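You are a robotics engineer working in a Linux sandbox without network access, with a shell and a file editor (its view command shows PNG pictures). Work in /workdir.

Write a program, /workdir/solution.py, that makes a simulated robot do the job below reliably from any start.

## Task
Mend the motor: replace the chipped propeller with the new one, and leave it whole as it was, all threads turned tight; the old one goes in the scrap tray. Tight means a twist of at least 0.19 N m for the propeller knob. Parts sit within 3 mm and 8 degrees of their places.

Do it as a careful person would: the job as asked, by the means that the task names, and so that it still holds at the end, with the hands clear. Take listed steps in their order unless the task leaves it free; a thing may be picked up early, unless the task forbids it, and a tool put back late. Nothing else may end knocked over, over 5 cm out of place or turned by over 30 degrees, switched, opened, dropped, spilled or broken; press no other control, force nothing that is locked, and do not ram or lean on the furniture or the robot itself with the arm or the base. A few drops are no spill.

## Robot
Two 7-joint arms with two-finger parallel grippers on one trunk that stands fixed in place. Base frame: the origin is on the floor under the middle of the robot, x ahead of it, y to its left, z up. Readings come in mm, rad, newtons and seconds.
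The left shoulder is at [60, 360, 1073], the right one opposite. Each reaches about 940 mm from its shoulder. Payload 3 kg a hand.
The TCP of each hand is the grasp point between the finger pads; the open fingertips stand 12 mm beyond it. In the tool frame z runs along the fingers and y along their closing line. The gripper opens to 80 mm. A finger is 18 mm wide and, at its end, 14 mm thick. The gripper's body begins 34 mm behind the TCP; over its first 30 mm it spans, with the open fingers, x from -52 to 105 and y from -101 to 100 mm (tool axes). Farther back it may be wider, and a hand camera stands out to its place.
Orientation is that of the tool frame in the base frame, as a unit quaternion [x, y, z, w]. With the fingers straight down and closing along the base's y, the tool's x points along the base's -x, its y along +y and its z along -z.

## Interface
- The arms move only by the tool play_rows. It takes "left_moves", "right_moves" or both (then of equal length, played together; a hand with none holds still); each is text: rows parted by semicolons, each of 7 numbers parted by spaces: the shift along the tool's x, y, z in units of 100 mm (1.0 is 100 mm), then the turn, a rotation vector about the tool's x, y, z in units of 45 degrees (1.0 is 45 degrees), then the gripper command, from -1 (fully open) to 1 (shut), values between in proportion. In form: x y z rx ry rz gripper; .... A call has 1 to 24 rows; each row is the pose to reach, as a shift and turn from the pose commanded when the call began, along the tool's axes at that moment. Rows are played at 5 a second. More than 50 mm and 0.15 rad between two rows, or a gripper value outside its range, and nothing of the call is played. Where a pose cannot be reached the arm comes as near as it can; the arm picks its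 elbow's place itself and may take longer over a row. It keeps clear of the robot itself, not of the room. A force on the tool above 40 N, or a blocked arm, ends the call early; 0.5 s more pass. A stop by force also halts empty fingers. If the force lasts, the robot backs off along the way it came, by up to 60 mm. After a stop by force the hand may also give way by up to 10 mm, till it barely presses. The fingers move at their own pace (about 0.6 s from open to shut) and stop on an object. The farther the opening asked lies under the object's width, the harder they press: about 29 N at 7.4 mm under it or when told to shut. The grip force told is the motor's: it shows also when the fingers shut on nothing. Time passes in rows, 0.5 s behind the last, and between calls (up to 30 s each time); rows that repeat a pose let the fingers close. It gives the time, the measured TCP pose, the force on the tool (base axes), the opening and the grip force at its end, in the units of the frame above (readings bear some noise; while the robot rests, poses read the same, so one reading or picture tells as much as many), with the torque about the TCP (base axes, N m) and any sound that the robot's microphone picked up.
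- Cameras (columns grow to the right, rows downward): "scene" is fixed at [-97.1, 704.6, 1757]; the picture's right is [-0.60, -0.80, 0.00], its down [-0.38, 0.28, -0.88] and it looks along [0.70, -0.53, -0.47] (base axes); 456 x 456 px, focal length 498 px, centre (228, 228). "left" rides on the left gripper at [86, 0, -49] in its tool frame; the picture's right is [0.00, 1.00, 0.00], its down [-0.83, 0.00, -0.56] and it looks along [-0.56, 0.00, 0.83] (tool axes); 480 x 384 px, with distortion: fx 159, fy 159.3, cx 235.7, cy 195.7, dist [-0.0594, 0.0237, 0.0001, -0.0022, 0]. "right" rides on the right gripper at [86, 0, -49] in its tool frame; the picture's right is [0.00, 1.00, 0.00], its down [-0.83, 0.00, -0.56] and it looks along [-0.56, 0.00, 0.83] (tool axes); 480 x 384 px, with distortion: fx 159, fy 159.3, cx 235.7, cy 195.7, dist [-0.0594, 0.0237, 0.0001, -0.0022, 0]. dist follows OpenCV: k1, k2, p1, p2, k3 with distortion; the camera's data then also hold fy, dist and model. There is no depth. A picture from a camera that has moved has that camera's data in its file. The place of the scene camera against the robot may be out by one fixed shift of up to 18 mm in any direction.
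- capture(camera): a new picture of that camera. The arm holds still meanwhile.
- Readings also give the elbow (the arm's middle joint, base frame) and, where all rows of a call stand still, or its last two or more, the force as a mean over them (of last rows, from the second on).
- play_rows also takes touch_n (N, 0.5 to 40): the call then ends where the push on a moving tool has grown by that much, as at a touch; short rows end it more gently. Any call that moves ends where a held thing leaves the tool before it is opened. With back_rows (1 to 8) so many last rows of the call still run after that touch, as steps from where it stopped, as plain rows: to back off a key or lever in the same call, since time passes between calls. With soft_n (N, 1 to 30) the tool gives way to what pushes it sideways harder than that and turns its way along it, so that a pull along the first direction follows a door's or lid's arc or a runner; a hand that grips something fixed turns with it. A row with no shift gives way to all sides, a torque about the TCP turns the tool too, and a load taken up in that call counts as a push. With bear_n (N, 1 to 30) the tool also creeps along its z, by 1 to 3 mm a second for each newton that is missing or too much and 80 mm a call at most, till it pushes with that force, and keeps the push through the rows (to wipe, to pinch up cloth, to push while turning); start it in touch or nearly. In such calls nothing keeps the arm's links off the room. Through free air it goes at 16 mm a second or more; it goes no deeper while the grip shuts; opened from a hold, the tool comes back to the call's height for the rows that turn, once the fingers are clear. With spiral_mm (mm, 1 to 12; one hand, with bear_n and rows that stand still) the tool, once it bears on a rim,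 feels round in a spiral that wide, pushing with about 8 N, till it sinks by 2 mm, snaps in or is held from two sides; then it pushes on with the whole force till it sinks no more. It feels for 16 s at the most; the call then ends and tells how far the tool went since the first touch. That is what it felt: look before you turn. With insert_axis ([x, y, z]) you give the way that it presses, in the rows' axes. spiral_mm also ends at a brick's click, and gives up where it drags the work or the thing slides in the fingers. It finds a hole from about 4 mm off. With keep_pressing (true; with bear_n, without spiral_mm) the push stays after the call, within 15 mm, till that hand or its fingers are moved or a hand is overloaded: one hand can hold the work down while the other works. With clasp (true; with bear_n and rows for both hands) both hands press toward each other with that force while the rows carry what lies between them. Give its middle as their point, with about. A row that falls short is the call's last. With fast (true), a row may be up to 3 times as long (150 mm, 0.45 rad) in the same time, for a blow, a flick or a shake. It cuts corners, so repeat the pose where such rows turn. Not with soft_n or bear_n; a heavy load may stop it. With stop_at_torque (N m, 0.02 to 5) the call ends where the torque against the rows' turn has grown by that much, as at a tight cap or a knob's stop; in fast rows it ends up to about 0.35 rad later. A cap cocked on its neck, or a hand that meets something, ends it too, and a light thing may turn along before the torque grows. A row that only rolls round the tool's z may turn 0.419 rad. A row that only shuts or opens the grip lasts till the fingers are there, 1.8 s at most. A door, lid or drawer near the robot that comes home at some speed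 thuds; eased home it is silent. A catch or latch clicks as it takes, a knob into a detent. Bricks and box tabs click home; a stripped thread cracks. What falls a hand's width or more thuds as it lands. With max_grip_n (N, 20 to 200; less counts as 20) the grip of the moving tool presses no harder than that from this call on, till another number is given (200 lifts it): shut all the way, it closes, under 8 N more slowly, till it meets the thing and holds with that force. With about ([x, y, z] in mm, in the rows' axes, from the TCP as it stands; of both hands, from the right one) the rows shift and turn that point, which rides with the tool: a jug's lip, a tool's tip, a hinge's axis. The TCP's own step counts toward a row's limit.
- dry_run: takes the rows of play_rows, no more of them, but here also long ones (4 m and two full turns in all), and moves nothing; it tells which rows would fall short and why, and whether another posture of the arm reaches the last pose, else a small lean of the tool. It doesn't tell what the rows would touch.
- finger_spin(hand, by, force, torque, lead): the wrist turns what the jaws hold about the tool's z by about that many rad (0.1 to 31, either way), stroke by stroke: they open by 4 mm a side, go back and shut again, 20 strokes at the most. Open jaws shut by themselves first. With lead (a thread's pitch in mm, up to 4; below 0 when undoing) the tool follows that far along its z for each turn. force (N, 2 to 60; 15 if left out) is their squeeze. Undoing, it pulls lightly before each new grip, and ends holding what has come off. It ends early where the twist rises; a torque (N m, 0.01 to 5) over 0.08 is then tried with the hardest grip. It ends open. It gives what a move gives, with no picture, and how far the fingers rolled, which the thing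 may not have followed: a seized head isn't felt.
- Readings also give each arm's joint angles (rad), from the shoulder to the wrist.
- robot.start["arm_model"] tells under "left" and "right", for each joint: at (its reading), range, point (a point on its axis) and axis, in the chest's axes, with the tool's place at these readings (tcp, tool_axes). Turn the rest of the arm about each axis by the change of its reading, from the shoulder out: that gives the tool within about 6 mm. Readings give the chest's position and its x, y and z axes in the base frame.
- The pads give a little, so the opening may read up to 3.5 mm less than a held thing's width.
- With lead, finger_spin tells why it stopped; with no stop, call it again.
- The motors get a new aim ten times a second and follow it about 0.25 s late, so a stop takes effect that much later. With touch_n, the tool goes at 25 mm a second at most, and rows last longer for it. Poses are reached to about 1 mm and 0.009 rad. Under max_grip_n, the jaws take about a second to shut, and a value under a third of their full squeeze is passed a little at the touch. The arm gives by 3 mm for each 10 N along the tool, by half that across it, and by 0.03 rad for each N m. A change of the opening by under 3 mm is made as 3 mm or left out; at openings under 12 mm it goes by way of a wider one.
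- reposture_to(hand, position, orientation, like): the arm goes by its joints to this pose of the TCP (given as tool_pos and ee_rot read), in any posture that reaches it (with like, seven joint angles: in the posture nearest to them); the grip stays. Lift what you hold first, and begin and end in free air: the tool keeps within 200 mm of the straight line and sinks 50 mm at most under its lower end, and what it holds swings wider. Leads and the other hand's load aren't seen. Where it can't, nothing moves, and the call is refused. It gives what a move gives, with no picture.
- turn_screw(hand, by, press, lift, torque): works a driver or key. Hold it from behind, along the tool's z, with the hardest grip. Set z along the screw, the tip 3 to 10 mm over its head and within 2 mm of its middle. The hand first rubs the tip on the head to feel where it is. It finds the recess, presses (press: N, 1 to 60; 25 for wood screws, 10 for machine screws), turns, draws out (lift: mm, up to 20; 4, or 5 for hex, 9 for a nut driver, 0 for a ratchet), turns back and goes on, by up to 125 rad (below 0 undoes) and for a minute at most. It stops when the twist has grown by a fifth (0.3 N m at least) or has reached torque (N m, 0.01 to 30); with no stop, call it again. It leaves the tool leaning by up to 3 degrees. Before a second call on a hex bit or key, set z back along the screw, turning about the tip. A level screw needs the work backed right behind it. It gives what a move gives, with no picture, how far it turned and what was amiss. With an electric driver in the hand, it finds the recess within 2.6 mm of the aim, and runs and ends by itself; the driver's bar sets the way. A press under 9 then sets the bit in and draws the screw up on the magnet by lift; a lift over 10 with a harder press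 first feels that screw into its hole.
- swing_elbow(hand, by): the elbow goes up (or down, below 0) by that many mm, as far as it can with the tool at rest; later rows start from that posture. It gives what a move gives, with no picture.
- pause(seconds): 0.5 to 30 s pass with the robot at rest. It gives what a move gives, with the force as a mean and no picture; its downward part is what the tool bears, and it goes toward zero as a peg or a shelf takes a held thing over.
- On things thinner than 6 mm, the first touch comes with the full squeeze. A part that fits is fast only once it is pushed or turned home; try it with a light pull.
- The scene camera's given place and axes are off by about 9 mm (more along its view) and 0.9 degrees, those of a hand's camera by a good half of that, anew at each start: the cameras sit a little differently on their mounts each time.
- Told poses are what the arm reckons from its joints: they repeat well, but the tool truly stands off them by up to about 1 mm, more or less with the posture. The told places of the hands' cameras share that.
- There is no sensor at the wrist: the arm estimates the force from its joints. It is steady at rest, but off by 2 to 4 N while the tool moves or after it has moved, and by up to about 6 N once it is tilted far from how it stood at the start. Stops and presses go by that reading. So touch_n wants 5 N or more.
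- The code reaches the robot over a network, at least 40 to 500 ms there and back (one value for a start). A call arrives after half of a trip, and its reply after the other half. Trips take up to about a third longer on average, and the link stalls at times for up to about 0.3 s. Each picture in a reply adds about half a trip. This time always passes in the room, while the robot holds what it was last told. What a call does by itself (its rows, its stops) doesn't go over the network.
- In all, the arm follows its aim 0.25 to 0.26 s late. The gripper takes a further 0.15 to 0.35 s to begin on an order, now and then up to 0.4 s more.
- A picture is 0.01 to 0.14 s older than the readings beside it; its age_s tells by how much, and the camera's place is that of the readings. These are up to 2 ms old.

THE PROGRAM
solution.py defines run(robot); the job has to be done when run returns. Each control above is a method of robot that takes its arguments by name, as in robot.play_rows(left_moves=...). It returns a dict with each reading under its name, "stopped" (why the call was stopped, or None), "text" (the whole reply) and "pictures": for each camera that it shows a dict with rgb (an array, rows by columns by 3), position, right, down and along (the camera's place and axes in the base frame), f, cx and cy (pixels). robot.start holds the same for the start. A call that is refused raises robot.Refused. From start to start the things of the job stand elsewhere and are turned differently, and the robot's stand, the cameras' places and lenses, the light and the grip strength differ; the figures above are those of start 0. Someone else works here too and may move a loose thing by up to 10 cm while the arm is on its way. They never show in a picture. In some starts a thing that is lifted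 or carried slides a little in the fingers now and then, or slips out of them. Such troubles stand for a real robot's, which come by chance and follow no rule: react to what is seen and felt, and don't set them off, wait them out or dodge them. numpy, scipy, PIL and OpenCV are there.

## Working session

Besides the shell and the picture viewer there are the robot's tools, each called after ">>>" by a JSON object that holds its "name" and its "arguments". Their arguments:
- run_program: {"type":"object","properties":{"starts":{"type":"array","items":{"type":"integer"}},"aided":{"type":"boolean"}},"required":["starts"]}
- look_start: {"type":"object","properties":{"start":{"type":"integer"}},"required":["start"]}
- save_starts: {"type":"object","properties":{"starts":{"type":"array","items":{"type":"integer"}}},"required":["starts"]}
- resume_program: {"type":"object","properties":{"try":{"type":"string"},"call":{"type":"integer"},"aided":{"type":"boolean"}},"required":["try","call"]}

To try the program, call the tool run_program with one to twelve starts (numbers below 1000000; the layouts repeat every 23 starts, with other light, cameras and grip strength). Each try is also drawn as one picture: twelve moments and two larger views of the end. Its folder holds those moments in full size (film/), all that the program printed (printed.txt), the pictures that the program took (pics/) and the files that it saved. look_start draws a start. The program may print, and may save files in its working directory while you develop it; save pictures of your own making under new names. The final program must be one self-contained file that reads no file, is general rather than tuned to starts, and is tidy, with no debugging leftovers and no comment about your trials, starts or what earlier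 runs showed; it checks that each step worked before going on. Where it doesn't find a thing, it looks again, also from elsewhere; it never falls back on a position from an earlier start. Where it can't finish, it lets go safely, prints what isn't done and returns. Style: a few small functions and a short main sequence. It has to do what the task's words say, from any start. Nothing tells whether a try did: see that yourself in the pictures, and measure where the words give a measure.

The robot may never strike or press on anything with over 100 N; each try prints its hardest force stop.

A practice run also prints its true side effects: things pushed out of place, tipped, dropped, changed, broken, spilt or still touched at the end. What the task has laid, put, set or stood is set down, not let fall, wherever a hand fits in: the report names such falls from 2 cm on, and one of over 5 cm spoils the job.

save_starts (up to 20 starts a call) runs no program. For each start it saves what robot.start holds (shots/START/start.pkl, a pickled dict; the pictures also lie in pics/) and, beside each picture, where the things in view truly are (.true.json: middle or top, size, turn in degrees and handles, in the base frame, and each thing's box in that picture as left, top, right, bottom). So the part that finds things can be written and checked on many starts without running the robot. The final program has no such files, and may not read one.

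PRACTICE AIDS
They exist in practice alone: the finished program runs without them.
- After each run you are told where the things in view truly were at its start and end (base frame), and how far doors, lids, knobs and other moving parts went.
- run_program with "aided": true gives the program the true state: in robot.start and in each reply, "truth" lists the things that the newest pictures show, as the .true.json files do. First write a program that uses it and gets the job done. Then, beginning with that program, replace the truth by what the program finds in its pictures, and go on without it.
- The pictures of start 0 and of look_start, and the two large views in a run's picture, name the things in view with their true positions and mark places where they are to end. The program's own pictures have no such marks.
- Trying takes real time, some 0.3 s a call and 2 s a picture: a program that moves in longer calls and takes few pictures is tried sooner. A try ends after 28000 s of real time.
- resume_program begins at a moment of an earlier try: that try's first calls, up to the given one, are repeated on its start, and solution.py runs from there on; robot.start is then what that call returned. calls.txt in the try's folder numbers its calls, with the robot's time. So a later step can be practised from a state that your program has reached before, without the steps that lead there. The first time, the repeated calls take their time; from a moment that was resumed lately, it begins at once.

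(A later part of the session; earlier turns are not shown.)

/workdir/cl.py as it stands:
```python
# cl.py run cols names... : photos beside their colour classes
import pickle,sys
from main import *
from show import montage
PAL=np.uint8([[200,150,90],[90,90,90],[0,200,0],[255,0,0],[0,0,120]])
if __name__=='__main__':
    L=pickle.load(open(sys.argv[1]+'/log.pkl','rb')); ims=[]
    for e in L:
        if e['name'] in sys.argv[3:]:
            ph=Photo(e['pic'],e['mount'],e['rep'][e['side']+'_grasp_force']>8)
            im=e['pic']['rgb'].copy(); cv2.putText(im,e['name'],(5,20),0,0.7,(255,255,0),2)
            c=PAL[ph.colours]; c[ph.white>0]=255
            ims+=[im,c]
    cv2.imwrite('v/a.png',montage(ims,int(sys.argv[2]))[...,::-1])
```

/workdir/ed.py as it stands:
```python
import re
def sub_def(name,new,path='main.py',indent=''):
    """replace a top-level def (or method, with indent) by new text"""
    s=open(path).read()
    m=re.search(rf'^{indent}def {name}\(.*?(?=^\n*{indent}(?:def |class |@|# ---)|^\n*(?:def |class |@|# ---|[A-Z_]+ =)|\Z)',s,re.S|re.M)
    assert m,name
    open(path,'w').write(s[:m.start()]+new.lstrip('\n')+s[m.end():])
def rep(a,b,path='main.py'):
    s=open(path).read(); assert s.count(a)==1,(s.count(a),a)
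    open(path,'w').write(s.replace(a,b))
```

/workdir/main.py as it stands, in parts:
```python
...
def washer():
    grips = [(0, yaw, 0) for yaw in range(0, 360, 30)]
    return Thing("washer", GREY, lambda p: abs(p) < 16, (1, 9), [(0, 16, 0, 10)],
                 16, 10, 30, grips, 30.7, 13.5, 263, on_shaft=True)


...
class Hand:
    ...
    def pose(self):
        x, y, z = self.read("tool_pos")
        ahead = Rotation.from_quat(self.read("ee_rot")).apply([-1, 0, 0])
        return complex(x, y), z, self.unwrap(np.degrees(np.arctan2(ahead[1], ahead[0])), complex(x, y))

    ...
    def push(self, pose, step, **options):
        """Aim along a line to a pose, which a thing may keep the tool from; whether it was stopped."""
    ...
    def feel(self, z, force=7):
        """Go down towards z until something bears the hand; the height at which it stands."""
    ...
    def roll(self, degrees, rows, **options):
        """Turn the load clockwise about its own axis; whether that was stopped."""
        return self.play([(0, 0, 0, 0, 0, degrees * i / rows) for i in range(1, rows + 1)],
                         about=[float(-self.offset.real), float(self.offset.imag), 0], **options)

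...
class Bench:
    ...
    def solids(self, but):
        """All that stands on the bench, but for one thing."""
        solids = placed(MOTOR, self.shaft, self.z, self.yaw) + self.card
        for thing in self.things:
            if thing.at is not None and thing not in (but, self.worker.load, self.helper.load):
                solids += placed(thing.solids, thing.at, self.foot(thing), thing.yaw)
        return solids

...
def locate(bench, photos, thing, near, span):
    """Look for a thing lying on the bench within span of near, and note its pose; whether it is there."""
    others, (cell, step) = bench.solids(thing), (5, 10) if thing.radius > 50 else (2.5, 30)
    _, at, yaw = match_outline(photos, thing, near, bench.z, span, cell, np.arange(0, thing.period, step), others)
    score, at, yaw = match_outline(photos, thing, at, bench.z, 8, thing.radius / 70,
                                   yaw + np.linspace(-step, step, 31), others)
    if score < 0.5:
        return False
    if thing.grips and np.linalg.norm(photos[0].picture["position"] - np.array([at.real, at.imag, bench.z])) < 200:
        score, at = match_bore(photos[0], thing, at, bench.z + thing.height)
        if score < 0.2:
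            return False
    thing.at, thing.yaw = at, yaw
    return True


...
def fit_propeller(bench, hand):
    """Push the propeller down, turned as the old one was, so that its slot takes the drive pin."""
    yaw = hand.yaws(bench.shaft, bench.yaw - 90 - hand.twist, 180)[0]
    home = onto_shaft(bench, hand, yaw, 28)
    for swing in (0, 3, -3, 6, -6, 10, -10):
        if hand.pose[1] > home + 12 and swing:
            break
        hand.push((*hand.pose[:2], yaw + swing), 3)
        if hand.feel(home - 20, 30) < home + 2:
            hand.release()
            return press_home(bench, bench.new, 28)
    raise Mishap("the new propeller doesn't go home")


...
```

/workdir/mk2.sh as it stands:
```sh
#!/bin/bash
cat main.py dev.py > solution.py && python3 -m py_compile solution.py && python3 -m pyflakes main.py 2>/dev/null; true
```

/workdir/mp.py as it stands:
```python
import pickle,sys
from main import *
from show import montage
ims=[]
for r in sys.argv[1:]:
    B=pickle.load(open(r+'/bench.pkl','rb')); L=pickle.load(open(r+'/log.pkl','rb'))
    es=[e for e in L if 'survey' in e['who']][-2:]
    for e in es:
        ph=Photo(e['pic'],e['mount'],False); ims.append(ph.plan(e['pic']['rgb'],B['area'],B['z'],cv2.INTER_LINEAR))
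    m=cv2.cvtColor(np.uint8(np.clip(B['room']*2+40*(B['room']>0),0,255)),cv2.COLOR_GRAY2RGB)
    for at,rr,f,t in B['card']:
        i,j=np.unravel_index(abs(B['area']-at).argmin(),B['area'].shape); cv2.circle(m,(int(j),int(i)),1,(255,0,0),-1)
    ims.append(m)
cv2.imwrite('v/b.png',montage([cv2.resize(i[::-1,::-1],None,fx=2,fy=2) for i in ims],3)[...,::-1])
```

```bash
cd /workdir && cp main.py main_v2.py && cat > tr.sh <<'EOF'
#!/bin/bash
# tr.sh run from-pattern to-pattern
sed -n "/$2/,/$3/p" runs/$1*/trace.txt | grep -v -E '^[0-9]+ [a-z_]*/?(travel|lookouts|park) [lrc]' | sed 's/, /,/g; s/\.0\([],]\)/\1/g; s/touch_n=/n/' | cut -c1-${4:-190}
EOF
chmod +x tr.sh; ./tr.sh 013_start3 'Done: scrap' 'Done: tighten'
```

```text
## Done: scrap the chipped propeller.
108 take/straddle capture right
  > locate new propeller True 0.75 bore 0.78 (592.2,179.8) y111.3 T[592,180,760] y110.0 t0
109 take/straddle r t382 [591.1,182,815.7] y111.4 F [0.6,1.4,0] Tz 0.25 w 71.0 0.0   
110 take/straddle r t383 [592.1,179.2,801.2] y111.3 F [1.5,1.6,1.5] Tz 0.18 w 71.0 0.1   
111 take/straddle r t383 [592.6,180.1,801.1] y111.3 F [0.7,1.5,0.4] Tz 0.2 w 71.0 0.1   
112 take/straddle r t386 [592.3,180.1,774.5] y111.3 F [0.2,2.4,1.7] Tz 0.05 w 71.0 0.0 n7  
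113 take r t387 [592.4,180.1,774.7] y111.3 F [0.1,2.7,1.6] Tz 0.05 w 53.9 43.8   
114 take r t389 [592.1,180,814.7] y111.3 F [1,2.8,-1.8] Tz -0.06 w 53.9 44.3   T[592,179,800] y110.0 t1
118 fit_propeller/onto_shaft r t397 [678.6,-62.2,1072.5] y82.7 F [-0.6,0,-0.6] Tz 0.17 w 53.9 43.4   T[678,-63,1054] y83.0 t0
119 onto_shaft/see_load capture right
  > see_load bore 0.88 offset (-4.7,0.2) T[678,-63,1054] y83.0 t0
120 fit_propeller/onto_shaft r t398 [679.2,-57.5,1070] y82.7 F [-0.7,1.2,-1.6] Tz 0.24 w 53.9 43.4   T[679,-58,1052] y83.0 t0
121 fit_propeller/onto_shaft r t398 [678.7,-58.6,1068.3] y83.2 F [-0.3,2.1,-1.8] Tz 0.16 w 53.9 43.5   T[679,-59,1050] y83.0 t0
122 fit_propeller/onto_shaft r t399 [680.9,-57.9,1070] y83.2 F [0.1,2.7,-0.5] Tz 0.21 w 53.9 43.5   T[681,-58,1052] y83.0 t0
123 fit_propeller/onto_shaft r t400 [679.4,-58.5,1068.1] y82.7 F [-0.3,2.8,-1.6] Tz 0.28 w 53.9 43.5   T[679,-59,1050] y83.0 t0
124 fit_propeller/onto_shaft r t401 [679.4,-58.4,1063.9] y82.8 F [1.5,2,0.1] Tz 0.22 w 53.9 43.8 n7 ['touch'] T[679,-59,1046] y83.0 t0
125 fit_propeller/onto_shaft r t402 [679.1,-57.4,1064] y82.8 F [1.6,2.9,0.4] Tz 0.24 w 53.9 43.3 n7 ['touch'] T[679,-58,1046] y83.0 t1
126 fit_propeller/onto_shaft r t410 [679.3,-61.8,1001.5] y82.9 F [0.8,1,2.1] Tz 0.03 w 53.9 44.0 bear_n=28 spiral_mm=4 ['the right tool went since the first touch: [0.2,-4.4,-62.3]','stopped
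127 fit_propeller r t411 [679.3,-62,1001.5] y82.9 F [-0.4,1.5,2.1] Tz 0.03 w 53.9 43.8   T[679,-63,984] y83.0 t1
128 fit_propeller r t412 [679.4,-62,1001.4] y82.9 F [0.7,1.6,1.3] Tz 0.05 w 53.9 43.3 n30 ['touch'] T[679,-63,983] y83.0 t0
129 fit_propeller r t413 [679.4,-62,1001.4] y85.9 F [-0.3,0.4,1] Tz -0.06 w 53.9 43.4   T[679,-63,983] y86.0 t0
130 fit_propeller r t415 [679.4,-62,1001.4] y86.0 F [0.5,0.3,1.2] Tz 0.0 w 53.9 43.6 n30 ['touch'] T[679,-62,983] y86.0 t0
131 fit_propeller r t416 [679.4,-62,1001.4] y80.6 F [1.8,2.3,1.3] Tz 0.19 w 53.9 43.5   T[679,-62,983] y81.0 t0
132 fit_propeller r t418 [679.4,-62,1001.4] y80.6 F [2.3,2.8,1.7] Tz 0.22 w 53.9 43.5 n30 ['touch'] T[679,-62,983] y81.0 t0
133 fit_propeller r t419 [679.4,-62.1,1001.4] y86.2 F [-0.2,3,0.2] Tz -1.29 w 53.9 43.9   T[679,-63,983] y86.0 t0
134 fit_propeller r t420 [679.4,-62,1001.4] y86.1 F [-2.1,1.7,-0.5] Tz -0.03 w 53.9 42.8 n30 ['touch'] T[679,-63,983] y86.0 t0
135 fit_propeller r t421 [679.6,-62.1,1001.4] y80.3 F [0.5,1.2,-0.9] Tz 1.76 w 53.9 43.5   T[679,-63,983] y81.0 t0
136 fit_propeller r t423 [679.7,-62,1001.3] y80.0 F [-3,2.5,-1.6] Tz 0.05 w 53.9 43.4 n30 ['touch'] T[679,-63,983] y81.0 t0
137 fit_propeller r t424 [679.5,-61.9,1001.4] y89.7 F [-3.5,5.8,0.4] Tz -1.61 w 54.6 44.0   T[679,-62,983] y86.0 t0
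138 fit_propeller r t426 [679.6,-61.9,1001.4] y89.8 F [-2.5,3.7,0.2] Tz 0.02 w 54.6 43.5 n30 ['touch'] T[679,-63,983] y86.0 t0
139 fit_propeller r t427 [679.7,-61.5,1001.4] y76.0 F [-1.5,0.1,2] Tz 1.72 w 54.9 43.9   T[679,-63,983] y81.0 t0
140 fit_propeller r t429 [679.7,-61.4,1001.3] y75.7 F [-2.1,2.1,1.4] Tz 0.11 w 54.6 44.3 n30 ['touch'] T[679,-63,983] y81.0 t0
## Trying again: the new propeller doesn't go home.
141 recover r t432 [680.6,-60.7,1079.7] y75.8 F [-0.2,2.7,-0.7] Tz 0.17 w 54.6 43.9   T[680,-62,1062] y80.0 t0
145 set_aside/set_down r t442 [527.5,47.1,777.9] y82.9 F [0.6,1.7,0.7] Tz 0.14 w 54.6 44.0 n7 ['touch'] T[527,46,760] y87.0 t0
146 set_aside/set_down r t443 [527.3,46.8,777.9] y82.9 F [1,1.6,0.1] Tz 0.14 w 54.6 44.2 n7 ['touch'] T[527,45,760] y87.0 t0
147 set_aside/set_down r t445 [527.3,46.8,777.9] y82.9 F [0.7,1.8,0.2] Tz 0.13 w 69.6 0.1   
148 set_aside/set_down r t446 [526.5,46.5,818] y82.9 F [-0.2,1.9,-0.2] Tz 0.05 w 69.6 0.1   
151 take/straddle r t450 [527.1,41.5,815.7] y108.0 F [0.7,2.9,-1.3] Tz 0.03 w 79.4 0.0   
152 take/straddle capture right
  > locate new propeller True 0.62 bore 0.79 (527.2,45.5) y90.7 T[527,45,760] y87.0 t0
153 take/straddle r t452 [527.1,41.5,815.7] y108.0 F [0.7,2.9,-1.3] Tz 0.03 w 70.7 0.0   
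154 take/straddle r t452 [527.6,45.5,801.1] y102.3 F [0.4,0.8,0] Tz 0.02 w 70.7 0.0   
155 take/straddle r t455 [527.5,45.6,775.2] y102.6 F [-0.5,2.8,1.1] Tz 0.1 w 70.7 0.1 n7  
156 take r t456 [527.3,45.7,775.1] y102.5 F [-0.3,2.7,1.3] Tz 0.08 w 55.6 44.0   
157 take r t458 [528,46.1,814.4] y102.6 F [-0.2,2.1,-1.9] Tz -0.04 w 55.6 43.7   T[527,46,799] y87.0 t1
162 fit_propeller/onto_shaft r t466 [679,-62.9,1071.6] y94.6 F [-0.1,1.5,-0.5] Tz 0.07 w 55.6 43.9   T[679,-63,1057] y80.0 t0
163 onto_shaft/see_load capture right
  > see_load bore 0.78 offset (0.8,0.1) T[679,-63,1057] y80.0 t0
164 fit_propeller/onto_shaft r t468 [680,-64.4,1068.3] y94.6 F [-0.1,2.3,-0.7] Tz 0.1 w 55.6 44.4   T[680,-64,1053] y80.0 t0
165 fit_propeller/onto_shaft r t468 [678,-63.5,1068.6] y94.9 F [-0.5,2,-2.2] Tz 0.09 w 55.6 44.0   T[678,-64,1054] y80.0 t0
166 fit_propeller/onto_shaft r t469 [679.3,-62.8,1069.2] y94.9 F [-0.5,1.9,-0.6] Tz 0.11 w 55.6 44.1   T[679,-63,1054] y80.0 t0
167 fit_propeller/onto_shaft r t470 [679,-63.8,1070] y94.9 F [-0.6,3,-0.7] Tz 0.08 w 55.6 44.2   T[679,-64,1055] y80.0 t0
168 fit_propeller/onto_shaft r t472 [679.2,-63.2,1044.6] y94.9 F [-0.4,1.2,2.1] Tz 0.16 w 55.6 43.3 n7 ['touch'] T[679,-63,1030] y80.0 t1
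169 fit_propeller/onto_shaft r t474 [679.2,-63.1,1042.4] y94.9 F [-0.4,3.5,-4.2] Tz 0.18 w 55.6 44.1 n7 ['touch'] T[679,-63,1028] y80.0 t0
170 fit_propeller/onto_shaft r t475 [679.1,-63.1,1042.4] y94.9 F [-1.1,1.9,0.4] Tz 0.16 w 55.6 43.9 n7 ['touch'] T[679,-63,1028] y80.0 t0
171 fit_propeller/onto_shaft r t481 [679.2,-63.1,1038.8] y94.8 F [0.3,1,-0.1] Tz 0.11 w 55.6 44.0 bear_n=28 spiral_mm=4 ['the right tool went since the first touch: [-0.1,0.1,-4]','stopped i
172 fit_propeller r t482 [679.5,-62.9,1038.8] y94.6 F [1.3,-0.5,0.4] Tz 0.21 w 55.6 43.6   T[679,-63,1024] y80.0 t0
173 fit_propeller r t486 [679.5,-62.7,1002.5] y94.9 F [-3.1,2.7,0.6] Tz 0.13 w 55.6 44.0 n30 ['touch'] T[679,-63,988] y80.0 t0
174 fit_propeller r t487 [679.6,-62.8,1002.5] y95.1 F [-0.4,2.8,0.6] Tz 0.13 w 55.6 44.4 n30 ['touch'] T[679,-63,987] y80.0 t0
175 fit_propeller r t488 [679.6,-62.7,1002.4] y97.1 F [0.3,3.3,0.1] Tz 0.09 w 55.6 44.2   T[679,-63,987] y82.0 t1
176 fit_propeller r t490 [679.5,-62.2,998.3] y97.2 F [-2.1,1.2,0.5] Tz 0.12 w 55.6 44.6 n30 ['touch'] T[679,-62,983] y82.0 t0
177 fit_propeller r t492 [679.5,-62.2,998.3] y97.5 F [-2.6,2.1,0.7] Tz 0.03 w 55.6 43.9 n30 ['touch'] T[679,-62,983] y83.0 t0
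178 fit_propeller r t494 [679.5,-62.2,998.3] y97.5 F [0.8,1.5,0.6] Tz 0.1 w 69.6 0.1   
179 fit_propeller r t495 [679.1,-63,1038.3] y97.5 F [0.5,2,-0.3] Tz -0.01 w 69.6 0.0   
180 press_home/probe r t496 [679.2,-63.1,1037.8] y97.5 F [0.5,2,-0.4] Tz 0.0 w 69.6 0.0   
181 press_home/probe r t498 [679.2,-63.1,1037.8] y97.5 F [0.5,2,-0.3] Tz -0.01 w 17.1 0.2   
182 press_home/probe r t501 [679.4,-63.5,1015.7] y97.5 F [1,1.1,3.8] Tz 0.08 w 17.5 0.0 n28 ['touch'] 
183 press_home/probe r t503 [680.1,-63.6,1015.5] y97.5 F [1.6,1.5,5.6] Tz 0.09 w 17.1 0.1 n28 ['touch'] 
184 press_home/probe r t504 [678.8,-62.4,1056.5] y98.1 F [0.3,1.4,-0.4] Tz 0.06 w 17.1 0.1   
  > probe new propeller proud 0.4
## Done: fit the new propeller.
190 take/straddle r t515 [522.9,-118,793.9] y46.0 F [-0.9,2.1,0.6] Tz 0.06 w 80.1 0.1   
191 take/straddle capture right
  > locate washer True 0.96 bore 0.78 (521.3,-117.6) y-30.0 T[522,-118,745] y-44.0 t0
193 take/straddle capture right
  > locate washer True 0.89 bore 0.75 (521.1,-117.3) y-24.0 T[522,-118,745] y-44.0 t0
195 take/straddle capture right
  > locate washer True 0.95 bore 0.77 (521,-117.4) y-12.0 T[522,-118,745] y-44.0 t0
196 take/straddle r t524 [521.4,-117,793.6] y35.7 F [-1,1.5,-0.9] Tz -0.05 w 47.9 0.1   
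197 take/straddle r t525 [520.6,-117.6,779.5] y48.2 F [-1.1,2.6,1.3] Tz 0.04 w 47.9 0.1   
198 take/straddle r t527 [520.6,-117.8,753.9] y48.0 F [0.2,1.9,-1.4] Tz 0.07 w 47.9 0.2 n7  
199 take r t529 [520.7,-117.7,754] y48.0 F [0.1,1.8,-1.6] Tz 0.07 w 30.4 44.0   
200 take r t530 [520.7,-118.1,793.5] y48.0 F [-1.1,1.7,-2.2] Tz 0.09 w 30.4 43.9   T[521,-117,785] y-43.0 t0
204 fit_washer/onto_shaft r t537 [678.4,-62.6,1050.3] y77.9 F [0.1,1,-0.3] Tz 0.08 w 30.4 44.3   T[678,-62,1042] y-13.0 t0
205 onto_shaft/see_load capture right
  > see_load bore 0.77 offset (1.1,0.4) T[679,-62,1042] y-13.0 t0
206 fit_washer/onto_shaft r t538 [679.1,-64.3,1047.7] y77.9 F [-0.7,1.6,-1.2] Tz 0.17 w 30.4 43.8   T[679,-63,1039] y-13.0 t0
207 fit_washer/onto_shaft r t541 [679,-63.6,1017] y77.9 F [-0.5,2.4,1.1] Tz 0.12 w 30.4 44.6 n7 ['touch'] T[679,-63,1008] y-13.0 t0
208 fit_washer r t542 [679,-63.6,1017] y77.9 F [-0.8,2.3,1] Tz 0.1 w 46.2 0.1   
209 fit_washer r t544 [679,-64.6,1056.7] y77.9 F [0.3,1.2,-0.4] Tz 0.15 w 46.2 0.3   
210 press_home/probe r t545 [679.3,-63.5,1056.6] y77.9 F [0.4,2.2,0] Tz 0.19 w 46.2 0.2   
211 press_home/probe r t546 [678.3,-63.1,1056.6] y77.9 F [0.4,1.4,-0.1] Tz 0.19 w 17.1 0.1   
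212 press_home/probe r t549 [678.9,-63.6,1025.7] y78.0 F [1.4,3.2,1.7] Tz -0.02 w 17.1 0.1 n12 ['touch'] 
213 press_home/probe r t551 [678.7,-62.8,1025.6] y78.0 F [1.1,2.7,1.7] Tz -0.04 w 17.1 0.1 n12 ['touch'] 
214 press_home/probe r t552 [678.8,-62.9,1057.3] y78.0 F [0,2.1,1.2] Tz 0.05 w 17.1 0.1   
  > probe washer proud 0.5
## Done: put the washer back.
218 take/straddle r t562 [524.5,-209.8,794] y-1.9 F [0.9,2.1,1.3] Tz 0.02 w 79.8 0.1   
219 take/straddle capture right
  > locate knob True 0.68 bore 0.64 (523.8,-212.2) y78.0 T[524,-209,748] y82.0 t0
220 take/straddle r t564 [524.5,-209.8,794] y-1.9 F [0.9,2.2,1.3] Tz 0.02 w 52.8 0.1   
221 take/straddle r t565 [524,-209.2,779.2] y-12.3 F [0.6,1.8,-0.2] Tz 0.09 w 52.8 0.2   
222 take/straddle r t567 [524.4,-209.1,753.9] y-12.1 F [-0.3,2.2,-0.1] Tz 0.15 w 52.8 0.0 n7  
223 take r t569 [524.3,-209.1,753.6] y-12.1 F [1.1,1.9,0.3] Tz 0.1 w 35.3 43.7   
224 take r t571 [524.6,-209.5,793.9] y-12.1 F [-0.4,1.5,-1.1] Tz 0.11 w 35.3 44.4   T[525,-209,789] y81.0 t0
229 start_knob/onto_shaft r t583 [678.5,-62.4,1050.1] y172.7 F [0.4,3.3,-0.5] Tz 0.16 w 35.3 43.8   T[678,-63,1045] y-94.0 t0
230 onto_shaft/see_load capture right
  > see_load bore 0.60 offset (1.5,-2.6) T[678,-63,1045] y-94.0 t0
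231 start_knob/onto_shaft r t584 [679.6,-64.4,1047.7] y172.8 F [1.2,3.8,0.1] Tz 0.16 w 35.3 43.5   T[679,-65,1043] y-94.0 t0
232 start_knob/onto_shaft r t585 [679.8,-65.4,1047.4] y173.2 F [1.2,2.2,-0.2] Tz 0.1 w 35.3 43.7   T[680,-66,1042] y-93.0 t0
233 start_knob/onto_shaft r t587 [679.2,-65.4,1033] y173.3 F [2.5,4.7,-1.4] Tz 0.17 w 35.3 43.4 n7 ['touch'] T[679,-66,1028] y-94.0 t0
234 start_knob/onto_shaft r t588 [679.2,-65.4,1033] y173.2 F [-2.8,3.2,0.8] Tz 0.13 w 35.3 43.8 n7 ['touch'] T[679,-65,1028] y-94.0 t0
235 start_knob/onto_shaft r t605 [679,-65.5,1032.8] y174.3 F [3.1,3.1,5.2] Tz 0.08 w 35.3 43.4 bear_n=8 spiral_mm=4 ['the right tool went since the first touch: [-0.1,-0.1,-0.1]'] T[679,-65,
236 start_knob r t610 [681.4,-61.1,1032.2] y-66.0 F [9.1,6.6,4.3] Tz -0.01 w 35.3 43.0 bear_n=6  T[682,-61,1027] y25.0 t0
237 start_knob r t612 [681.4,-61.1,1032.2] y-65.9 F [9.9,6.4,-10.3] Tz 0.0 w 35.3 42.8   T[682,-61,1027] y25.0 t0
238 start_knob r t613 [681.4,-61.1,1032.2] y-65.9 F [7.7,4.1,0.7] Tz 0.0 w 35.3 42.6   T[682,-61,1027] y25.0 t0
239 start_knob r t615 [681.5,-61.1,1032.2] y-65.9 F [0.8,2.7,0.6] Tz -0.06 w 51.1 0.0   
240 start_knob r t616 [678.6,-61.1,1071.7] y-65.9 F [-0.1,1.2,-0.1] Tz 0.02 w 51.1 0.0   
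## Done: put the knob back.
241 tighten_knob/probe r t617 [675.5,-63.1,1070.6] y-65.9 F [0.3,1.2,-0.8] Tz 0.04 w 51.1 0.0   
242 tighten_knob/probe r t618 [679.8,-63.1,1072.2] y-66.0 F [-1,1.5,-0.4] Tz -0.04 w 51.1 0.1   
243 tighten_knob/probe r t620 [679.9,-62.8,1072] y-66.0 F [-0.8,1.4,0.1] Tz -0.03 w 17.1 0.2   
244 tighten_knob/probe r t622 [679.6,-63.1,1048] y-66.0 F [0.2,2.3,2] Tz 0.03 w 17.1 0.1 n7 ['touch'] 
245 tighten_knob/probe r t623 [679.7,-63.1,1048] y-66.0 F [0.9,2.4,2.4] Tz 0.04 w 17.1 0.0 n7 ['touch'] 
246 tighten_knob/probe r t625 [679.7,-62.4,1077.1] y-66.0 F [0,1.5,1] Tz -0.06 w 17.1 0.0   
  > probe knob proud 5.9
247 tighten_knob/see_knob r t626 [679.6,-62.3,1077.2] y-65.9 F [-0.1,1.6,1.2] Tz -0.08 w 80.1 0.1   
248 tighten_knob/see_knob capture right
  > see_knob yaw 24 T[682,-61,1027] y25.0 t0
250 tighten_knob/straddle r t629 [681.8,-61.4,1073.9] y-66.0 F [-0.4,1.7,0.6] Tz -0.01 w 52.1 0.0   
251 tighten_knob/straddle r t630 [681.5,-61.5,1059.8] y-65.9 F [0.7,2.1,0.7] Tz 0.14 w 52.1 0.1   
252 tighten_knob/straddle r t632 [681.7,-61.5,1033.4] y-66.0 F [-0.9,1.8,1.3] Tz 0.06 w 52.1 0.1 n7  
253 tighten_knob r t698 [676.2,-63.3,1030.1] y-76.4 F [-0.2,0.6,0.4] Tz 0.16 w 54.6 0.1 torque=0.35 ['fingers rolled: 15.882','strokes: 6'] T[676,-63,1025] y-170.0 t0
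254 tighten_knob r t764 [681.6,-63,1028] y-77.4 F [-1,2.7,-0.2] Tz 0.0 w 54.2 0.1 torque=0.35 ['fingers rolled: 15.708','strokes: 6'] T[682,-62,1022] y6.0 t0
255 tighten_knob r t790 [676.7,-61.4,1028] y54.6 F [0.7,2.5,0.7] Tz 0.16 w 55.3 0.1 torque=0.35 ['fingers rolled: 1.501','strokes: 3','stopped: the twist at the wrist rose to the torque aske
256 tighten_knob r t791 [676.9,-61.2,1060.3] y54.6 F [1.3,3,1.5] Tz 0.02 w 55.3 0.0   
257 tighten_knob/probe r t792 [678.7,-62.1,1060.6] y54.5 F [0.9,1.9,1] Tz 0.07 w 55.3 0.1   
258 tighten_knob/probe r t793 [678.7,-62.1,1060.4] y54.5 F [1,1.8,1] Tz 0.07 w 17.5 0.1   
259 tighten_knob/probe r t795 [678.8,-62.1,1042.1] y54.5 F [1.8,2.6,0.3] Tz 0.08 w 17.5 0.4 n7 ['touch'] 
260 tighten_knob/probe r t797 [678.6,-62.4,1071.9] y54.5 F [0.6,3.2,0.4] Tz -0.02 w 17.5 0.0   
  > probe knob proud 0.0
261 tighten_knob/see_knob r t799 [678.6,-62.4,1071.9] y54.5 F [0.6,3.2,0.3] Tz -0.03 w 80.1 0.1   
262 tighten_knob/see_knob capture right
  > see_knob yaw 22 T[679,-65,1022] y-94.0 t0
264 tighten_knob/straddle r t802 [676.7,-60.9,1067.7] y52.2 F [-1.3,2.5,0.1] Tz 0.09 w 52.1 0.0   
265 tighten_knob/straddle r t803 [676.1,-60.5,1054.2] y52.2 F [-1.5,2.9,1.7] Tz 0.05 w 52.1 0.1   
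266 tighten_knob/straddle r t803 [677.1,-60.9,1053.3] y51.6 F [-1.4,2.1,-0.8] Tz 0.04 w 52.1 0.1   
267 tighten_knob/straddle r t806 [677.4,-60.7,1026.8] y51.7 F [-0.2,4.3,0.3] Tz 0.07 w 52.1 0.0 n7  
268 tighten_knob r t807 [677.3,-60.7,1026.8] y51.6 F [0,4.1,0.6] Tz 0.05 w 35.7 43.9   
269 tighten_knob r t809 [677.3,-60.7,1026.8] y51.6 F [-0.2,4.2,0.5] Tz 0.1 w 35.7 43.8 stop_at_torque=0.35 ['stopped in row 4 (right hand): the torque grew by the amount asked; the commanded
270 tighten_knob r t810 [677.3,-60.7,1026.8] y51.6 F [-0.3,4.2,0.5] Tz 0.06 w 51.4 0.0   
271 tighten_knob r t812 [676.9,-60.9,1066.8] y51.6 F [0.5,2.3,-1.2] Tz 0.14 w 51.4 0.0   
## Done: tighten the knob.
```

```bash
cd /workdir && python3 - <<'EOF'
from ed import *
rep("16, 10, 30, grips, 30.7","16, 10, 1, grips, 30.7")
rep("others, (cell, step) = bench.solids(thing), (5, 10) if thing.radius > 50 else (2.5, 30)","others, cell, step = bench.solids(thing), 5 if thing.radius > 50 else 2.5, thing.period / 12")
rep('''        hand.push((*hand.pose[:2], yaw + swing), 3)
        if hand.feel(home - 20, 30) < home + 2:
''','''        keyed = swing and hand.roll(hand.pose[2] - yaw - swing, 10, stop_at_torque=0.4)
        if keyed or hand.feel(home - 20, 30) < home + 2:
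''')
EOF
./mk2.sh
```

```text
(no output)
```

>>> {"name": "run_program", "arguments": {"starts": [0,1,4,5,6,7,9,10,14,15,17,19], "aided": true}}

```text
start 0: the program ran to its end; ended at 446 s after 125 calls; force stops 0; side effects: none; picture: runs/014_start0/film.png
truly, at the start (base frame, mm): new propeller middle [773.0, 284.0, 760.0], turned 38.0 degrees; anode washer middle [764.0, 123.0, 1008.0], turned -83.0 degrees; propeller knob middle [764.0, 120.0, 1022.0], turned -83.0 degrees; chipped propeller middle [764.0, 123.0, 983.0], turned -83.0 degrees; scrap tray top [780.0, -214.0, 744.0], turned -69.0 degrees
truly, at the end (base frame, mm): new propeller middle [773.0, 284.0, 760.0], turned 38.0 degrees; anode washer middle [650.0, 352.0, 745.0], turned -107.0 degrees; propeller knob middle [625.0, 288.0, 748.0], turned -146.0 degrees; chipped propeller middle [780.0, -214.0, 764.0], turned -61.0 degrees; scrap tray top [780.0, -214.0, 744.0], turned -69.0 degrees
Done: find the motor.
Done: take the knob off.
Done: take the washer off.
Done: scrap the chipped propeller.
Stopped: there is no room to grip the new propeller. Not done: fit the new propeller, put the washer back, put the knob back, tighten the knob.

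start 1: the program ran to its end; ended at 598 s after 201 calls; force stops 0; side effects: none; picture: runs/014_start1/film.png
truly, at the start (base frame, mm): new propeller middle [659.0, 391.0, 760.0], turned -100.0 degrees; anode washer middle [728.0, 70.0, 1008.0], turned -83.0 degrees; propeller knob middle [729.0, 67.0, 1022.0], turned -83.0 degrees; chipped propeller middle [728.0, 70.0, 983.0], turned -83.0 degrees; scrap tray top [709.0, -187.0, 744.0], turned -80.0 degrees
truly, at the end (base frame, mm): new propeller middle [729.0, 69.0, 983.0], turned 95.0 degrees; anode washer middle [617.0, 106.0, 745.0], turned 160.0 degrees; propeller knob middle [605.0, 236.0, 748.0], turned -11.0 degrees; chipped propeller middle [706.0, -186.0, 764.0], turned -77.0 degrees; scrap tray top [709.0, -187.0, 744.0], turned -80.0 degrees
Done: find the motor.
Done: take the knob off.
Done: take the washer off.
Done: scrap the chipped propeller.
Trying again: the new propeller slipped out of the fingers.
Done: fit the new propeller.
Trying again: the washer slipped out of the fingers.
Stopped: there is no room to grip the washer. Not done: put the washer back, put the knob back, tighten the knob.

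start 4: the program ran to its end; ended at 736 s after 227 calls; force stops 0; side effects: none; picture: runs/014_start4/film.png
truly, at the start (base frame, mm): new propeller middle [690.0, 300.0, 760.0], turned -157.0 degrees; anode washer middle [720.0, 86.0, 1008.0], turned -87.0 degrees; propeller knob middle [720.0, 83.0, 1022.0], turned -87.0 degrees; chipped propeller middle [720.0, 86.0, 983.0], turned -87.0 degrees; scrap tray top [622.0, -166.0, 744.0], turned -80.0 degrees
truly, at the end (base frame, mm): new propeller middle [720.0, 85.0, 983.0], turned 92.0 degrees; anode washer middle [720.0, 86.0, 1008.0], turned -176.0 degrees; propeller knob middle [722.0, 87.0, 1022.0], turned 33.0 degrees; chipped propeller middle [623.0, -165.0, 764.0], turned -75.0 degrees; scrap tray top [622.0, -166.0, 744.0], turned -80.0 degrees
Done: find the motor.
Done: take the knob off.
Done: take the washer off.
Done: scrap the chipped propeller.
Done: fit the new propeller.
Done: put the washer back.
Done: put the knob back.
Done: tighten the knob.

start 5: the program ran to its end; ended at 891 s after 390 calls; force stops 0; side effects: none; picture: runs/014_start5/film.png
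truly, at the start (base frame, mm): new propeller middle [742.0, 87.0, 760.0], turned 58.0 degrees; anode washer middle [693.0, -112.0, 1008.0], turned -91.0 degrees; propeller knob middle [693.0, -115.0, 1022.0], turned -91.0 degrees; chipped propeller middle [693.0, -112.0, 983.0], turned -91.0 degrees; scrap tray top [657.0, -434.0, 744.0], turned -107.0 degrees
truly, at the end (base frame, mm): new propeller middle [694.0, -112.0, 983.0], turned -88.0 degrees; anode washer middle [693.0, -112.0, 1008.0], turned -1.0 degrees; propeller knob middle [556.0, -259.0, 748.0], turned 68.0 degrees; chipped propeller middle [656.0, -435.0, 764.0], turned -104.0 degrees; scrap tray top [657.0, -434.0, 744.0], turned -107.0 degrees
Done: find the motor.
Done: take the knob off.
Done: take the washer off.
Done: scrap the chipped propeller.
Trying again: the new propeller isn't on its seat.
Done: fit the new propeller.
Done: put the washer back.
Trying again: the knob isn't where it was seen.
Trying again: the knob isn't where it was seen.
Trying again: the knob isn't where it was seen.
Trying again: the knob isn't where it was seen.
Trying again: the knob isn't where it was seen.
Trying again: the knob isn't where it was seen.
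Trying again: the knob isn't where it was seen.
Trying again: the knob isn't where it was seen.
Trying again: the knob isn't where it was seen.
Stopped: the knob isn't where it was seen. Not done: put the knob back, tighten the knob.

start 6: the program ran to its end; ended at 836 s after 268 calls; force stops 0; side effects: none; picture: runs/014_start6/film.png
truly, at the start (base frame, mm): new propeller middle [607.0, 139.0, 760.0], turned 175.0 degrees; anode washer middle [693.0, -18.0, 1008.0], turned -87.0 degrees; propeller knob middle [693.0, -21.0, 1022.0], turned -87.0 degrees; chipped propeller middle [693.0, -18.0, 983.0], turned -87.0 degrees; scrap tray top [642.0, -247.0, 744.0], turned -94.0 degrees
truly, at the end (base frame, mm): 
Done: find the motor.
Trying again: the knob slipped out of the fingers.
Done: take the knob off.
Done: take the washer off.
Done: scrap the chipped propeller.
Done: fit the new propeller.
Done: put the washer back.
Trying again: the knob hasn't taken the thread.
Done: put the knob back.
Done: tighten the knob.

start 7: the program ran to its end; ended at 612 s after 220 calls; force stops 0; side effects: none; picture: runs/014_start7/film.png
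truly, at the start (base frame, mm): new propeller middle [666.0, 226.0, 760.0], turned 11.0 degrees; anode washer middle [733.0, 50.0, 1008.0], turned -91.0 degrees; propeller knob middle [733.0, 47.0, 1022.0], turned -91.0 degrees; chipped propeller middle [733.0, 50.0, 983.0], turned -91.0 degrees; scrap tray top [671.0, -254.0, 744.0], turned -118.0 degrees
truly, at the end (base frame, mm): new propeller middle [666.0, 226.0, 760.0], turned 11.0 degrees; anode washer middle [698.0, 351.0, 745.0], turned -122.0 degrees; propeller knob middle [622.0, 324.0, 748.0], turned -154.0 degrees; chipped propeller middle [674.0, -260.0, 764.0], turned -117.0 degrees; scrap tray top [671.0, -254.0, 744.0], turned -118.0 degrees
Done: find the motor.
Trying again: the knob slipped out of the fingers.
Done: take the knob off.
Done: take the washer off.
Trying again: the tray isn't where it was seen.
Trying again: the chipped propeller slipped out of the fingers.
Trying again: the chipped propeller doesn't lie within the tray.
Stopped: the chipped propeller is out of reach. Not done: scrap the chipped propeller, fit the new propeller, put the washer back, put the knob back, tighten the knob.

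start 9: the program ran to its end; ended at 931 s after 310 calls; force stops 1, the hardest at 40 N; side effects: none; picture: runs/014_start9/film.png
truly, at the start (base frame, mm): new propeller middle [636.0, 269.0, 760.0], turned -6.0 degrees; anode washer middle [690.0, 90.0, 1008.0], turned -83.0 degrees; propeller knob middle [690.0, 87.0, 1022.0], turned -83.0 degrees; chipped propeller middle [690.0, 90.0, 983.0], turned -83.0 degrees; scrap tray top [696.0, -148.0, 744.0], turned -96.0 degrees
truly, at the end (base frame, mm): new propeller middle [690.0, 90.0, 983.0], turned -85.0 degrees; anode washer middle [690.0, 90.0, 1008.0], turned -77.0 degrees; propeller knob middle [687.0, 91.0, 1022.0], turned 159.0 degrees; chipped propeller middle [696.0, -150.0, 764.0], turned -94.0 degrees; scrap tray top [696.0, -148.0, 744.0], turned -96.0 degrees
Done: find the motor.
Trying again: the knob slipped out of the fingers.
Done: take the knob off.
Done: take the washer off.
Done: scrap the chipped propeller.
Trying again: the left hand was stopped in row 2 (left hand): the force on the tool passed its limit at 40 N (the readings are from after the stop); the commanded pose is now the measured one.
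Done: fit the new propeller.
Done: put the washer back.
Trying again: the knob slipped out of the fingers.
Done: put the knob back.
Done: tighten the knob.

start 10: the program ran to its end; ended at 835 s after 271 calls; force stops 0; side effects: none; picture: runs/014_start10/film.png
truly, at the start (base frame, mm): new propeller middle [775.0, 189.0, 760.0], turned 106.0 degrees; anode washer middle [738.0, -29.0, 1008.0], turned -88.0 degrees; propeller knob middle [739.0, -32.0, 1022.0], turned -88.0 degrees; chipped propeller middle [738.0, -29.0, 983.0], turned -88.0 degrees; scrap tray top [666.0, -278.0, 744.0], turned -113.0 degrees
truly, at the end (base frame, mm): new propeller middle [739.0, -29.0, 983.0], turned 92.0 degrees; anode washer middle [739.0, -29.0, 1008.0], turned 2.0 degrees; propeller knob middle [739.0, -32.0, 1022.0], turned -86.0 degrees; chipped propeller middle [669.0, -280.0, 764.0], turned -109.0 degrees; scrap tray top [666.0, -278.0, 744.0], turned -113.0 degrees
Done: find the motor.
Done: take the knob off.
Done: take the washer off.
Trying again: the chipped propeller slipped out of the fingers.
Done: scrap the chipped propeller.
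Done: fit the new propeller.
Done: put the washer back.
Done: put the knob back.
Done: tighten the knob.

start 14: the program ran to its end; ended at 890 s after 314 calls; force stops 0; side effects: none; picture: runs/014_start14/film.png
truly, at the start (base frame, mm): new propeller middle [598.0, 13.0, 760.0], turned 86.0 degrees; anode washer middle [732.0, -83.0, 1008.0], turned -93.0 degrees; propeller knob middle [732.0, -86.0, 1022.0], turned -93.0 degrees; chipped propeller middle [732.0, -83.0, 983.0], turned -93.0 degrees; scrap tray top [637.0, -355.0, 744.0], turned -100.0 degrees
truly, at the end (base frame, mm): new propeller middle [733.0, -83.0, 983.0], turned -96.0 degrees; anode washer middle [732.0, -83.0, 1008.0], turned -91.0 degrees; propeller knob middle [559.0, -544.0, 754.0], turned 75.0 degrees; chipped propeller middle [638.0, -356.0, 764.0], turned -95.0 degrees; scrap tray top [637.0, -355.0, 744.0], turned -100.0 degrees
Done: find the motor.
Done: take the knob off.
Done: take the washer off.
Done: scrap the chipped propeller.
Done: fit the new propeller.
Done: put the washer back.
Trying again: the knob slipped out of the fingers.
Trying again: the knob isn't where it was seen.
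Trying again: the knob isn't where it was seen.
Trying again: the knob lies out of the right hand's reach.
Stopped: the knob is out of reach. Not done: put the knob back, tighten the knob.

start 15: the program ran to its end; ended at 908 s after 255 calls; force stops 0; side effects: none; picture: runs/014_start15/film.png
truly, at the start (base frame, mm): new propeller middle [712.0, 445.0, 760.0], turned 73.0 degrees; anode washer middle [781.0, 153.0, 1008.0], turned -85.0 degrees; propeller knob middle [782.0, 150.0, 1022.0], turned -85.0 degrees; chipped propeller middle [781.0, 153.0, 983.0], turned -85.0 degrees; scrap tray top [761.0, -142.0, 744.0], turned -56.0 degrees
truly, at the end (base frame, mm): new propeller middle [782.0, 153.0, 983.0], turned -87.0 degrees; anode washer middle [782.0, 153.0, 1008.0], turned -171.0 degrees; propeller knob middle [784.0, 155.0, 1022.0], turned 36.0 degrees; chipped propeller middle [758.0, -143.0, 764.0], turned -55.0 degrees; scrap tray top [761.0, -142.0, 744.0], turned -56.0 degrees
Done: find the motor.
Done: take the knob off.
Done: take the washer off.
Done: scrap the chipped propeller.
Done: fit the new propeller.
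Done: put the washer back.
Done: put the knob back.
Done: tighten the knob.

start 17: the program ran to its end; ended at 824 s after 221 calls; force stops 0; side effects: none; picture: runs/014_start17/film.png
truly, at the start (base frame, mm): new propeller middle [574.0, 216.0, 760.0], turned -116.0 degrees; anode washer middle [700.0, 114.0, 1008.0], turned -87.0 degrees; propeller knob middle [700.0, 111.0, 1022.0], turned -87.0 degrees; chipped propeller middle [700.0, 114.0, 983.0], turned -87.0 degrees; scrap tray top [617.0, -192.0, 744.0], turned -105.0 degrees
truly, at the end (base frame, mm): new propeller middle [701.0, 114.0, 983.0], turned 95.0 degrees; anode washer middle [700.0, 113.0, 1008.0], turned -85.0 degrees; propeller knob middle [700.0, 111.0, 1022.0], turned -88.0 degrees; chipped propeller middle [620.0, -194.0, 764.0], turned -100.0 degrees; scrap tray top [617.0, -192.0, 744.0], turned -105.0 degrees
Done: find the motor.
Done: take the knob off.
Done: take the washer off.
Done: scrap the chipped propeller.
Done: fit the new propeller.
Done: put the washer back.
Done: put the knob back.
Done: tighten the knob.

start 19: the program ran to its end; ended at 942 s after 263 calls; force stops 0; side effects: none; picture: runs/014_start19/film.png
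truly, at the start (base frame, mm): new propeller middle [772.0, 29.0, 760.0], turned 115.0 degrees; anode washer middle [749.0, -175.0, 1008.0], turned -95.0 degrees; propeller knob middle [749.0, -178.0, 1022.0], turned -95.0 degrees; chipped propeller middle [749.0, -175.0, 983.0], turned -95.0 degrees; scrap tray top [721.0, -428.0, 744.0], turned -127.0 degrees
truly, at the end (base frame, mm): new propeller middle [750.0, -175.0, 983.0], turned 85.0 degrees; anode washer middle [750.0, -175.0, 1008.0], turned -8.0 degrees; propeller knob middle [752.0, -174.0, 1022.0], turned 26.0 degrees; chipped propeller middle [723.0, -427.0, 764.0], turned -122.0 degrees; scrap tray top [721.0, -428.0, 744.0], turned -127.0 degrees
Done: find the motor.
Done: take the knob off.
Done: take the washer off.
Done: scrap the chipped propeller.
Trying again: the new propeller slipped out of the fingers.
Done: fit the new propeller.
Done: put the washer back.
Done: put the knob back.
Done: tighten the knob.
```

```bash
cd /workdir && for s in 1 6 7 9 10 14 19; do echo "=== $s"; grep -B3 -A40 'slipped' runs/014_start$s/trace.txt | awk '/slipped/{for(i=3;i>=1;i--)print b[(n-i)%4]; print; want=1} want&&/locate/{print; want=0} {b[n%4]=$0; n++}' | sed 's/, /,/g; s/\.0\([],]\)/\1/g; s/F \[[^]]*\] Tz [-0-9.]* //' | cut -c1-200; done
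```

```text
=== 1
131 take/straddle l t456 [658.2,390,775.3] y81.8 w 71.0 0.0 touch_n=7  
132 take l t458 [658,390.1,775.3] y81.7 w 54.2 32.0   
133 take l t460 [658.7,390.4,815.2] y81.7 w 44.1 0.0  ['stopped in row 5 (left hand): the held thing left the tool; the commanded pose is now the measured one'] T[640,396,760] y-100.0 t0
## Trying again: the new propeller slipped out of the fingers.
  > locate new propeller True 0.76 bore 0.89 (638.4,392.7) y80.0 T[640,396,760] y-100.0 t0
183 take l t557 [582.2,144.5,754] y-30.0 w 31.2 31.8   
184 take l t559 [582.3,144.1,794.3] y-30.0 w 31.2 32.1   T[583,144,785] y164.0 t0
185 onto_shaft/travel l t560 [561.5,165.5,794.7] y-30.0 w 4.7 0.1  ['stopped in row 2 (left hand): the held thing left the tool; the commanded pose is now the measured one'] T[561,164,745] y160.0 t0
## Trying again: the washer slipped out of the fingers.
  > locate washer True 0.91 bore 0.64 (559.5,163.9) y-0.1 T[561,164,745] y160.0 t0
=== 6
55 take r t284 [695.1,-19.8,1054.9] y-126.9 w 35.4 39.1   T[695,-20,1051] y-39.0 t1
56 set_aside/travel r t285 [695.2,-19.9,1080.5] y-126.9 w 35.4 39.3   T[695,-20,1077] y-39.0 t1
57 set_aside/travel r t291 [581.4,-53.9,1080] y68.2 w 13.1 0.1  ['heard: thud','stopped in row 22 (right hand): the held thing left the tool; the commanded pose is now the measured one'] T[579,-44,756
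## Trying again: the knob slipped out of the fingers.
  > locate knob True 0.92 bore 0.61 (555.6,-40.0) y48.0 T[579,-44,756] y38.0 t138
=== 7
54 set_aside/travel l t292 [734.5,50.2,1080.2] y82.3 w 35.6 43.2   T[735,50,1075] y-3.0 t0
55 set_aside/travel l t297 [621.7,324,1079.9] y-69.5 w 35.6 42.6   T[621,325,1075] y-154.0 t0
56 set_aside/travel l t300 [621.7,324.1,885.9] y-69.9 w 0.0 30.1  ['heard: thud','stopped in row 12 (left hand): the held thing left the tool; the commanded pose is now the measured one'] T[621,325,74
## Trying again: the knob slipped out of the fingers.
  > locate knob False 0.49 bore 0.70 (732.8,49.4) y-90.0 T[621,325,748] y-170.0 t0
167 lay_in_tray/travel r t519 [671.7,-260.2,839.1] y64.8 w 53.7 43.9   T[672,-259,818] y-115.0 t0
168 lay_in_tray capture right
169 lookouts/travel r t524 [599,-122.3,1109.5] y2.9 w 42.4 0.0  ['heard: thud','stopped in row 19 (right hand): the held thing left the tool; the commanded pose is now the measured one'] T[611,-75,766
## Trying again: the chipped propeller slipped out of the fingers.
  > locate chipped propeller True 0.62 bore 0.71 (612.8,-75.6) y165.0 T[611,-75,764] y165.0 t8
=== 9
51 take l t228 [692.3,89.2,1031.8] y78.1 w 54.2 0.2  ['fingers rolled: -12.566','strokes: 5'] T[693,89,1026] y-11.0 t0
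52 take l t290 [692.4,90.1,1039.5] y78.2 w 35.4 27.6  ['fingers rolled: -12.566','strokes: 5','stopped: it has come off its thread and is still held'] T[692,90,1034] y-11.0 t0
53 take l t291 [692.4,90,1054.7] y78.2 w 25.4 0.0  ['stopped in row 3 (left hand): the held thing left the tool; the commanded pose is now the measured one'] T[690,93,1030] y-4.0 t32
## Trying again: the knob slipped out of the fingers.
234 take/straddle l t656 [604.6,373.5,753.4] y-59.3 w 52.6 0.0 touch_n=7  
235 take l t658 [604.5,373.5,753.5] y-59.3 w 35.5 34.7   
236 take l t660 [604.4,373.5,793.8] y-59.3 w 9.2 0.1  ['stopped in row 5 (left hand): the held thing left the tool; the commanded pose is now the measured one'] T[617,379,748] y88.0 t0
## Trying again: the knob slipped out of the fingers.
  > locate knob True 0.60 bore 0.57 (620,375.2) y86.7 T[617,379,748] y88.0 t0
=== 10
88 take/straddle r t353 [739,-29.2,998] y91.9 w 71.2 0.1 touch_n=7  
89 take r t355 [738.8,-29.2,998] y92.4 w 54.0 42.1   
90 take r t357 [738.6,-29.2,1028.4] y92.4 w 9.1 42.2  ['stopped in row 7 (right hand): the held thing left the tool; the commanded pose is now the measured one'] T[738,-29,986] y-88.0 t1
## Trying again: the chipped propeller slipped out of the fingers.
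  > locate knob True 0.73 bore 0.57 (592.1,-80.2) y69.3 T[591,-79,748] y72.0 t0
=== 14
191 take/straddle r t573 [550.8,-549,752.9] y44.7 w 52.0 0.0 touch_n=7  
192 take r t575 [550.9,-549,753] y44.7 w 35.2 41.9   
193 take r t577 [550.6,-548.9,792.8] y44.7 w 21.6 0.1  ['stopped in row 5 (right hand): the held thing left the tool; the commanded pose is now the measured one'] T[559,-544,754] y75.0 t90
## Trying again: the knob slipped out of the fingers.
  > locate knob True 0.51 bore 0.53 (559.5,-551.8) y64.0 T[559,-544,754] y75.0 t90
=== 19
133 take r t516 [615.1,-23.9,774.9] y80.3 w 54.1 36.9   
134 take r t518 [614.6,-24,814.5] y80.3 w 54.1 37.4   T[615,-25,800] y82.0 t0
135 onto_shaft/travel r t520 [613.7,-23.8,904.5] y80.3 w 20.8 0.0  ['heard: thud','stopped in row 6 (right hand): the held thing left the tool; the commanded pose is now the measured one'] T[604,-20,7
## Trying again: the new propeller slipped out of the fingers.
  > locate new propeller True 0.79 bore 0.81 (601.6,-20.7) y60.0 T[604,-20,760] y58.0 t0
```

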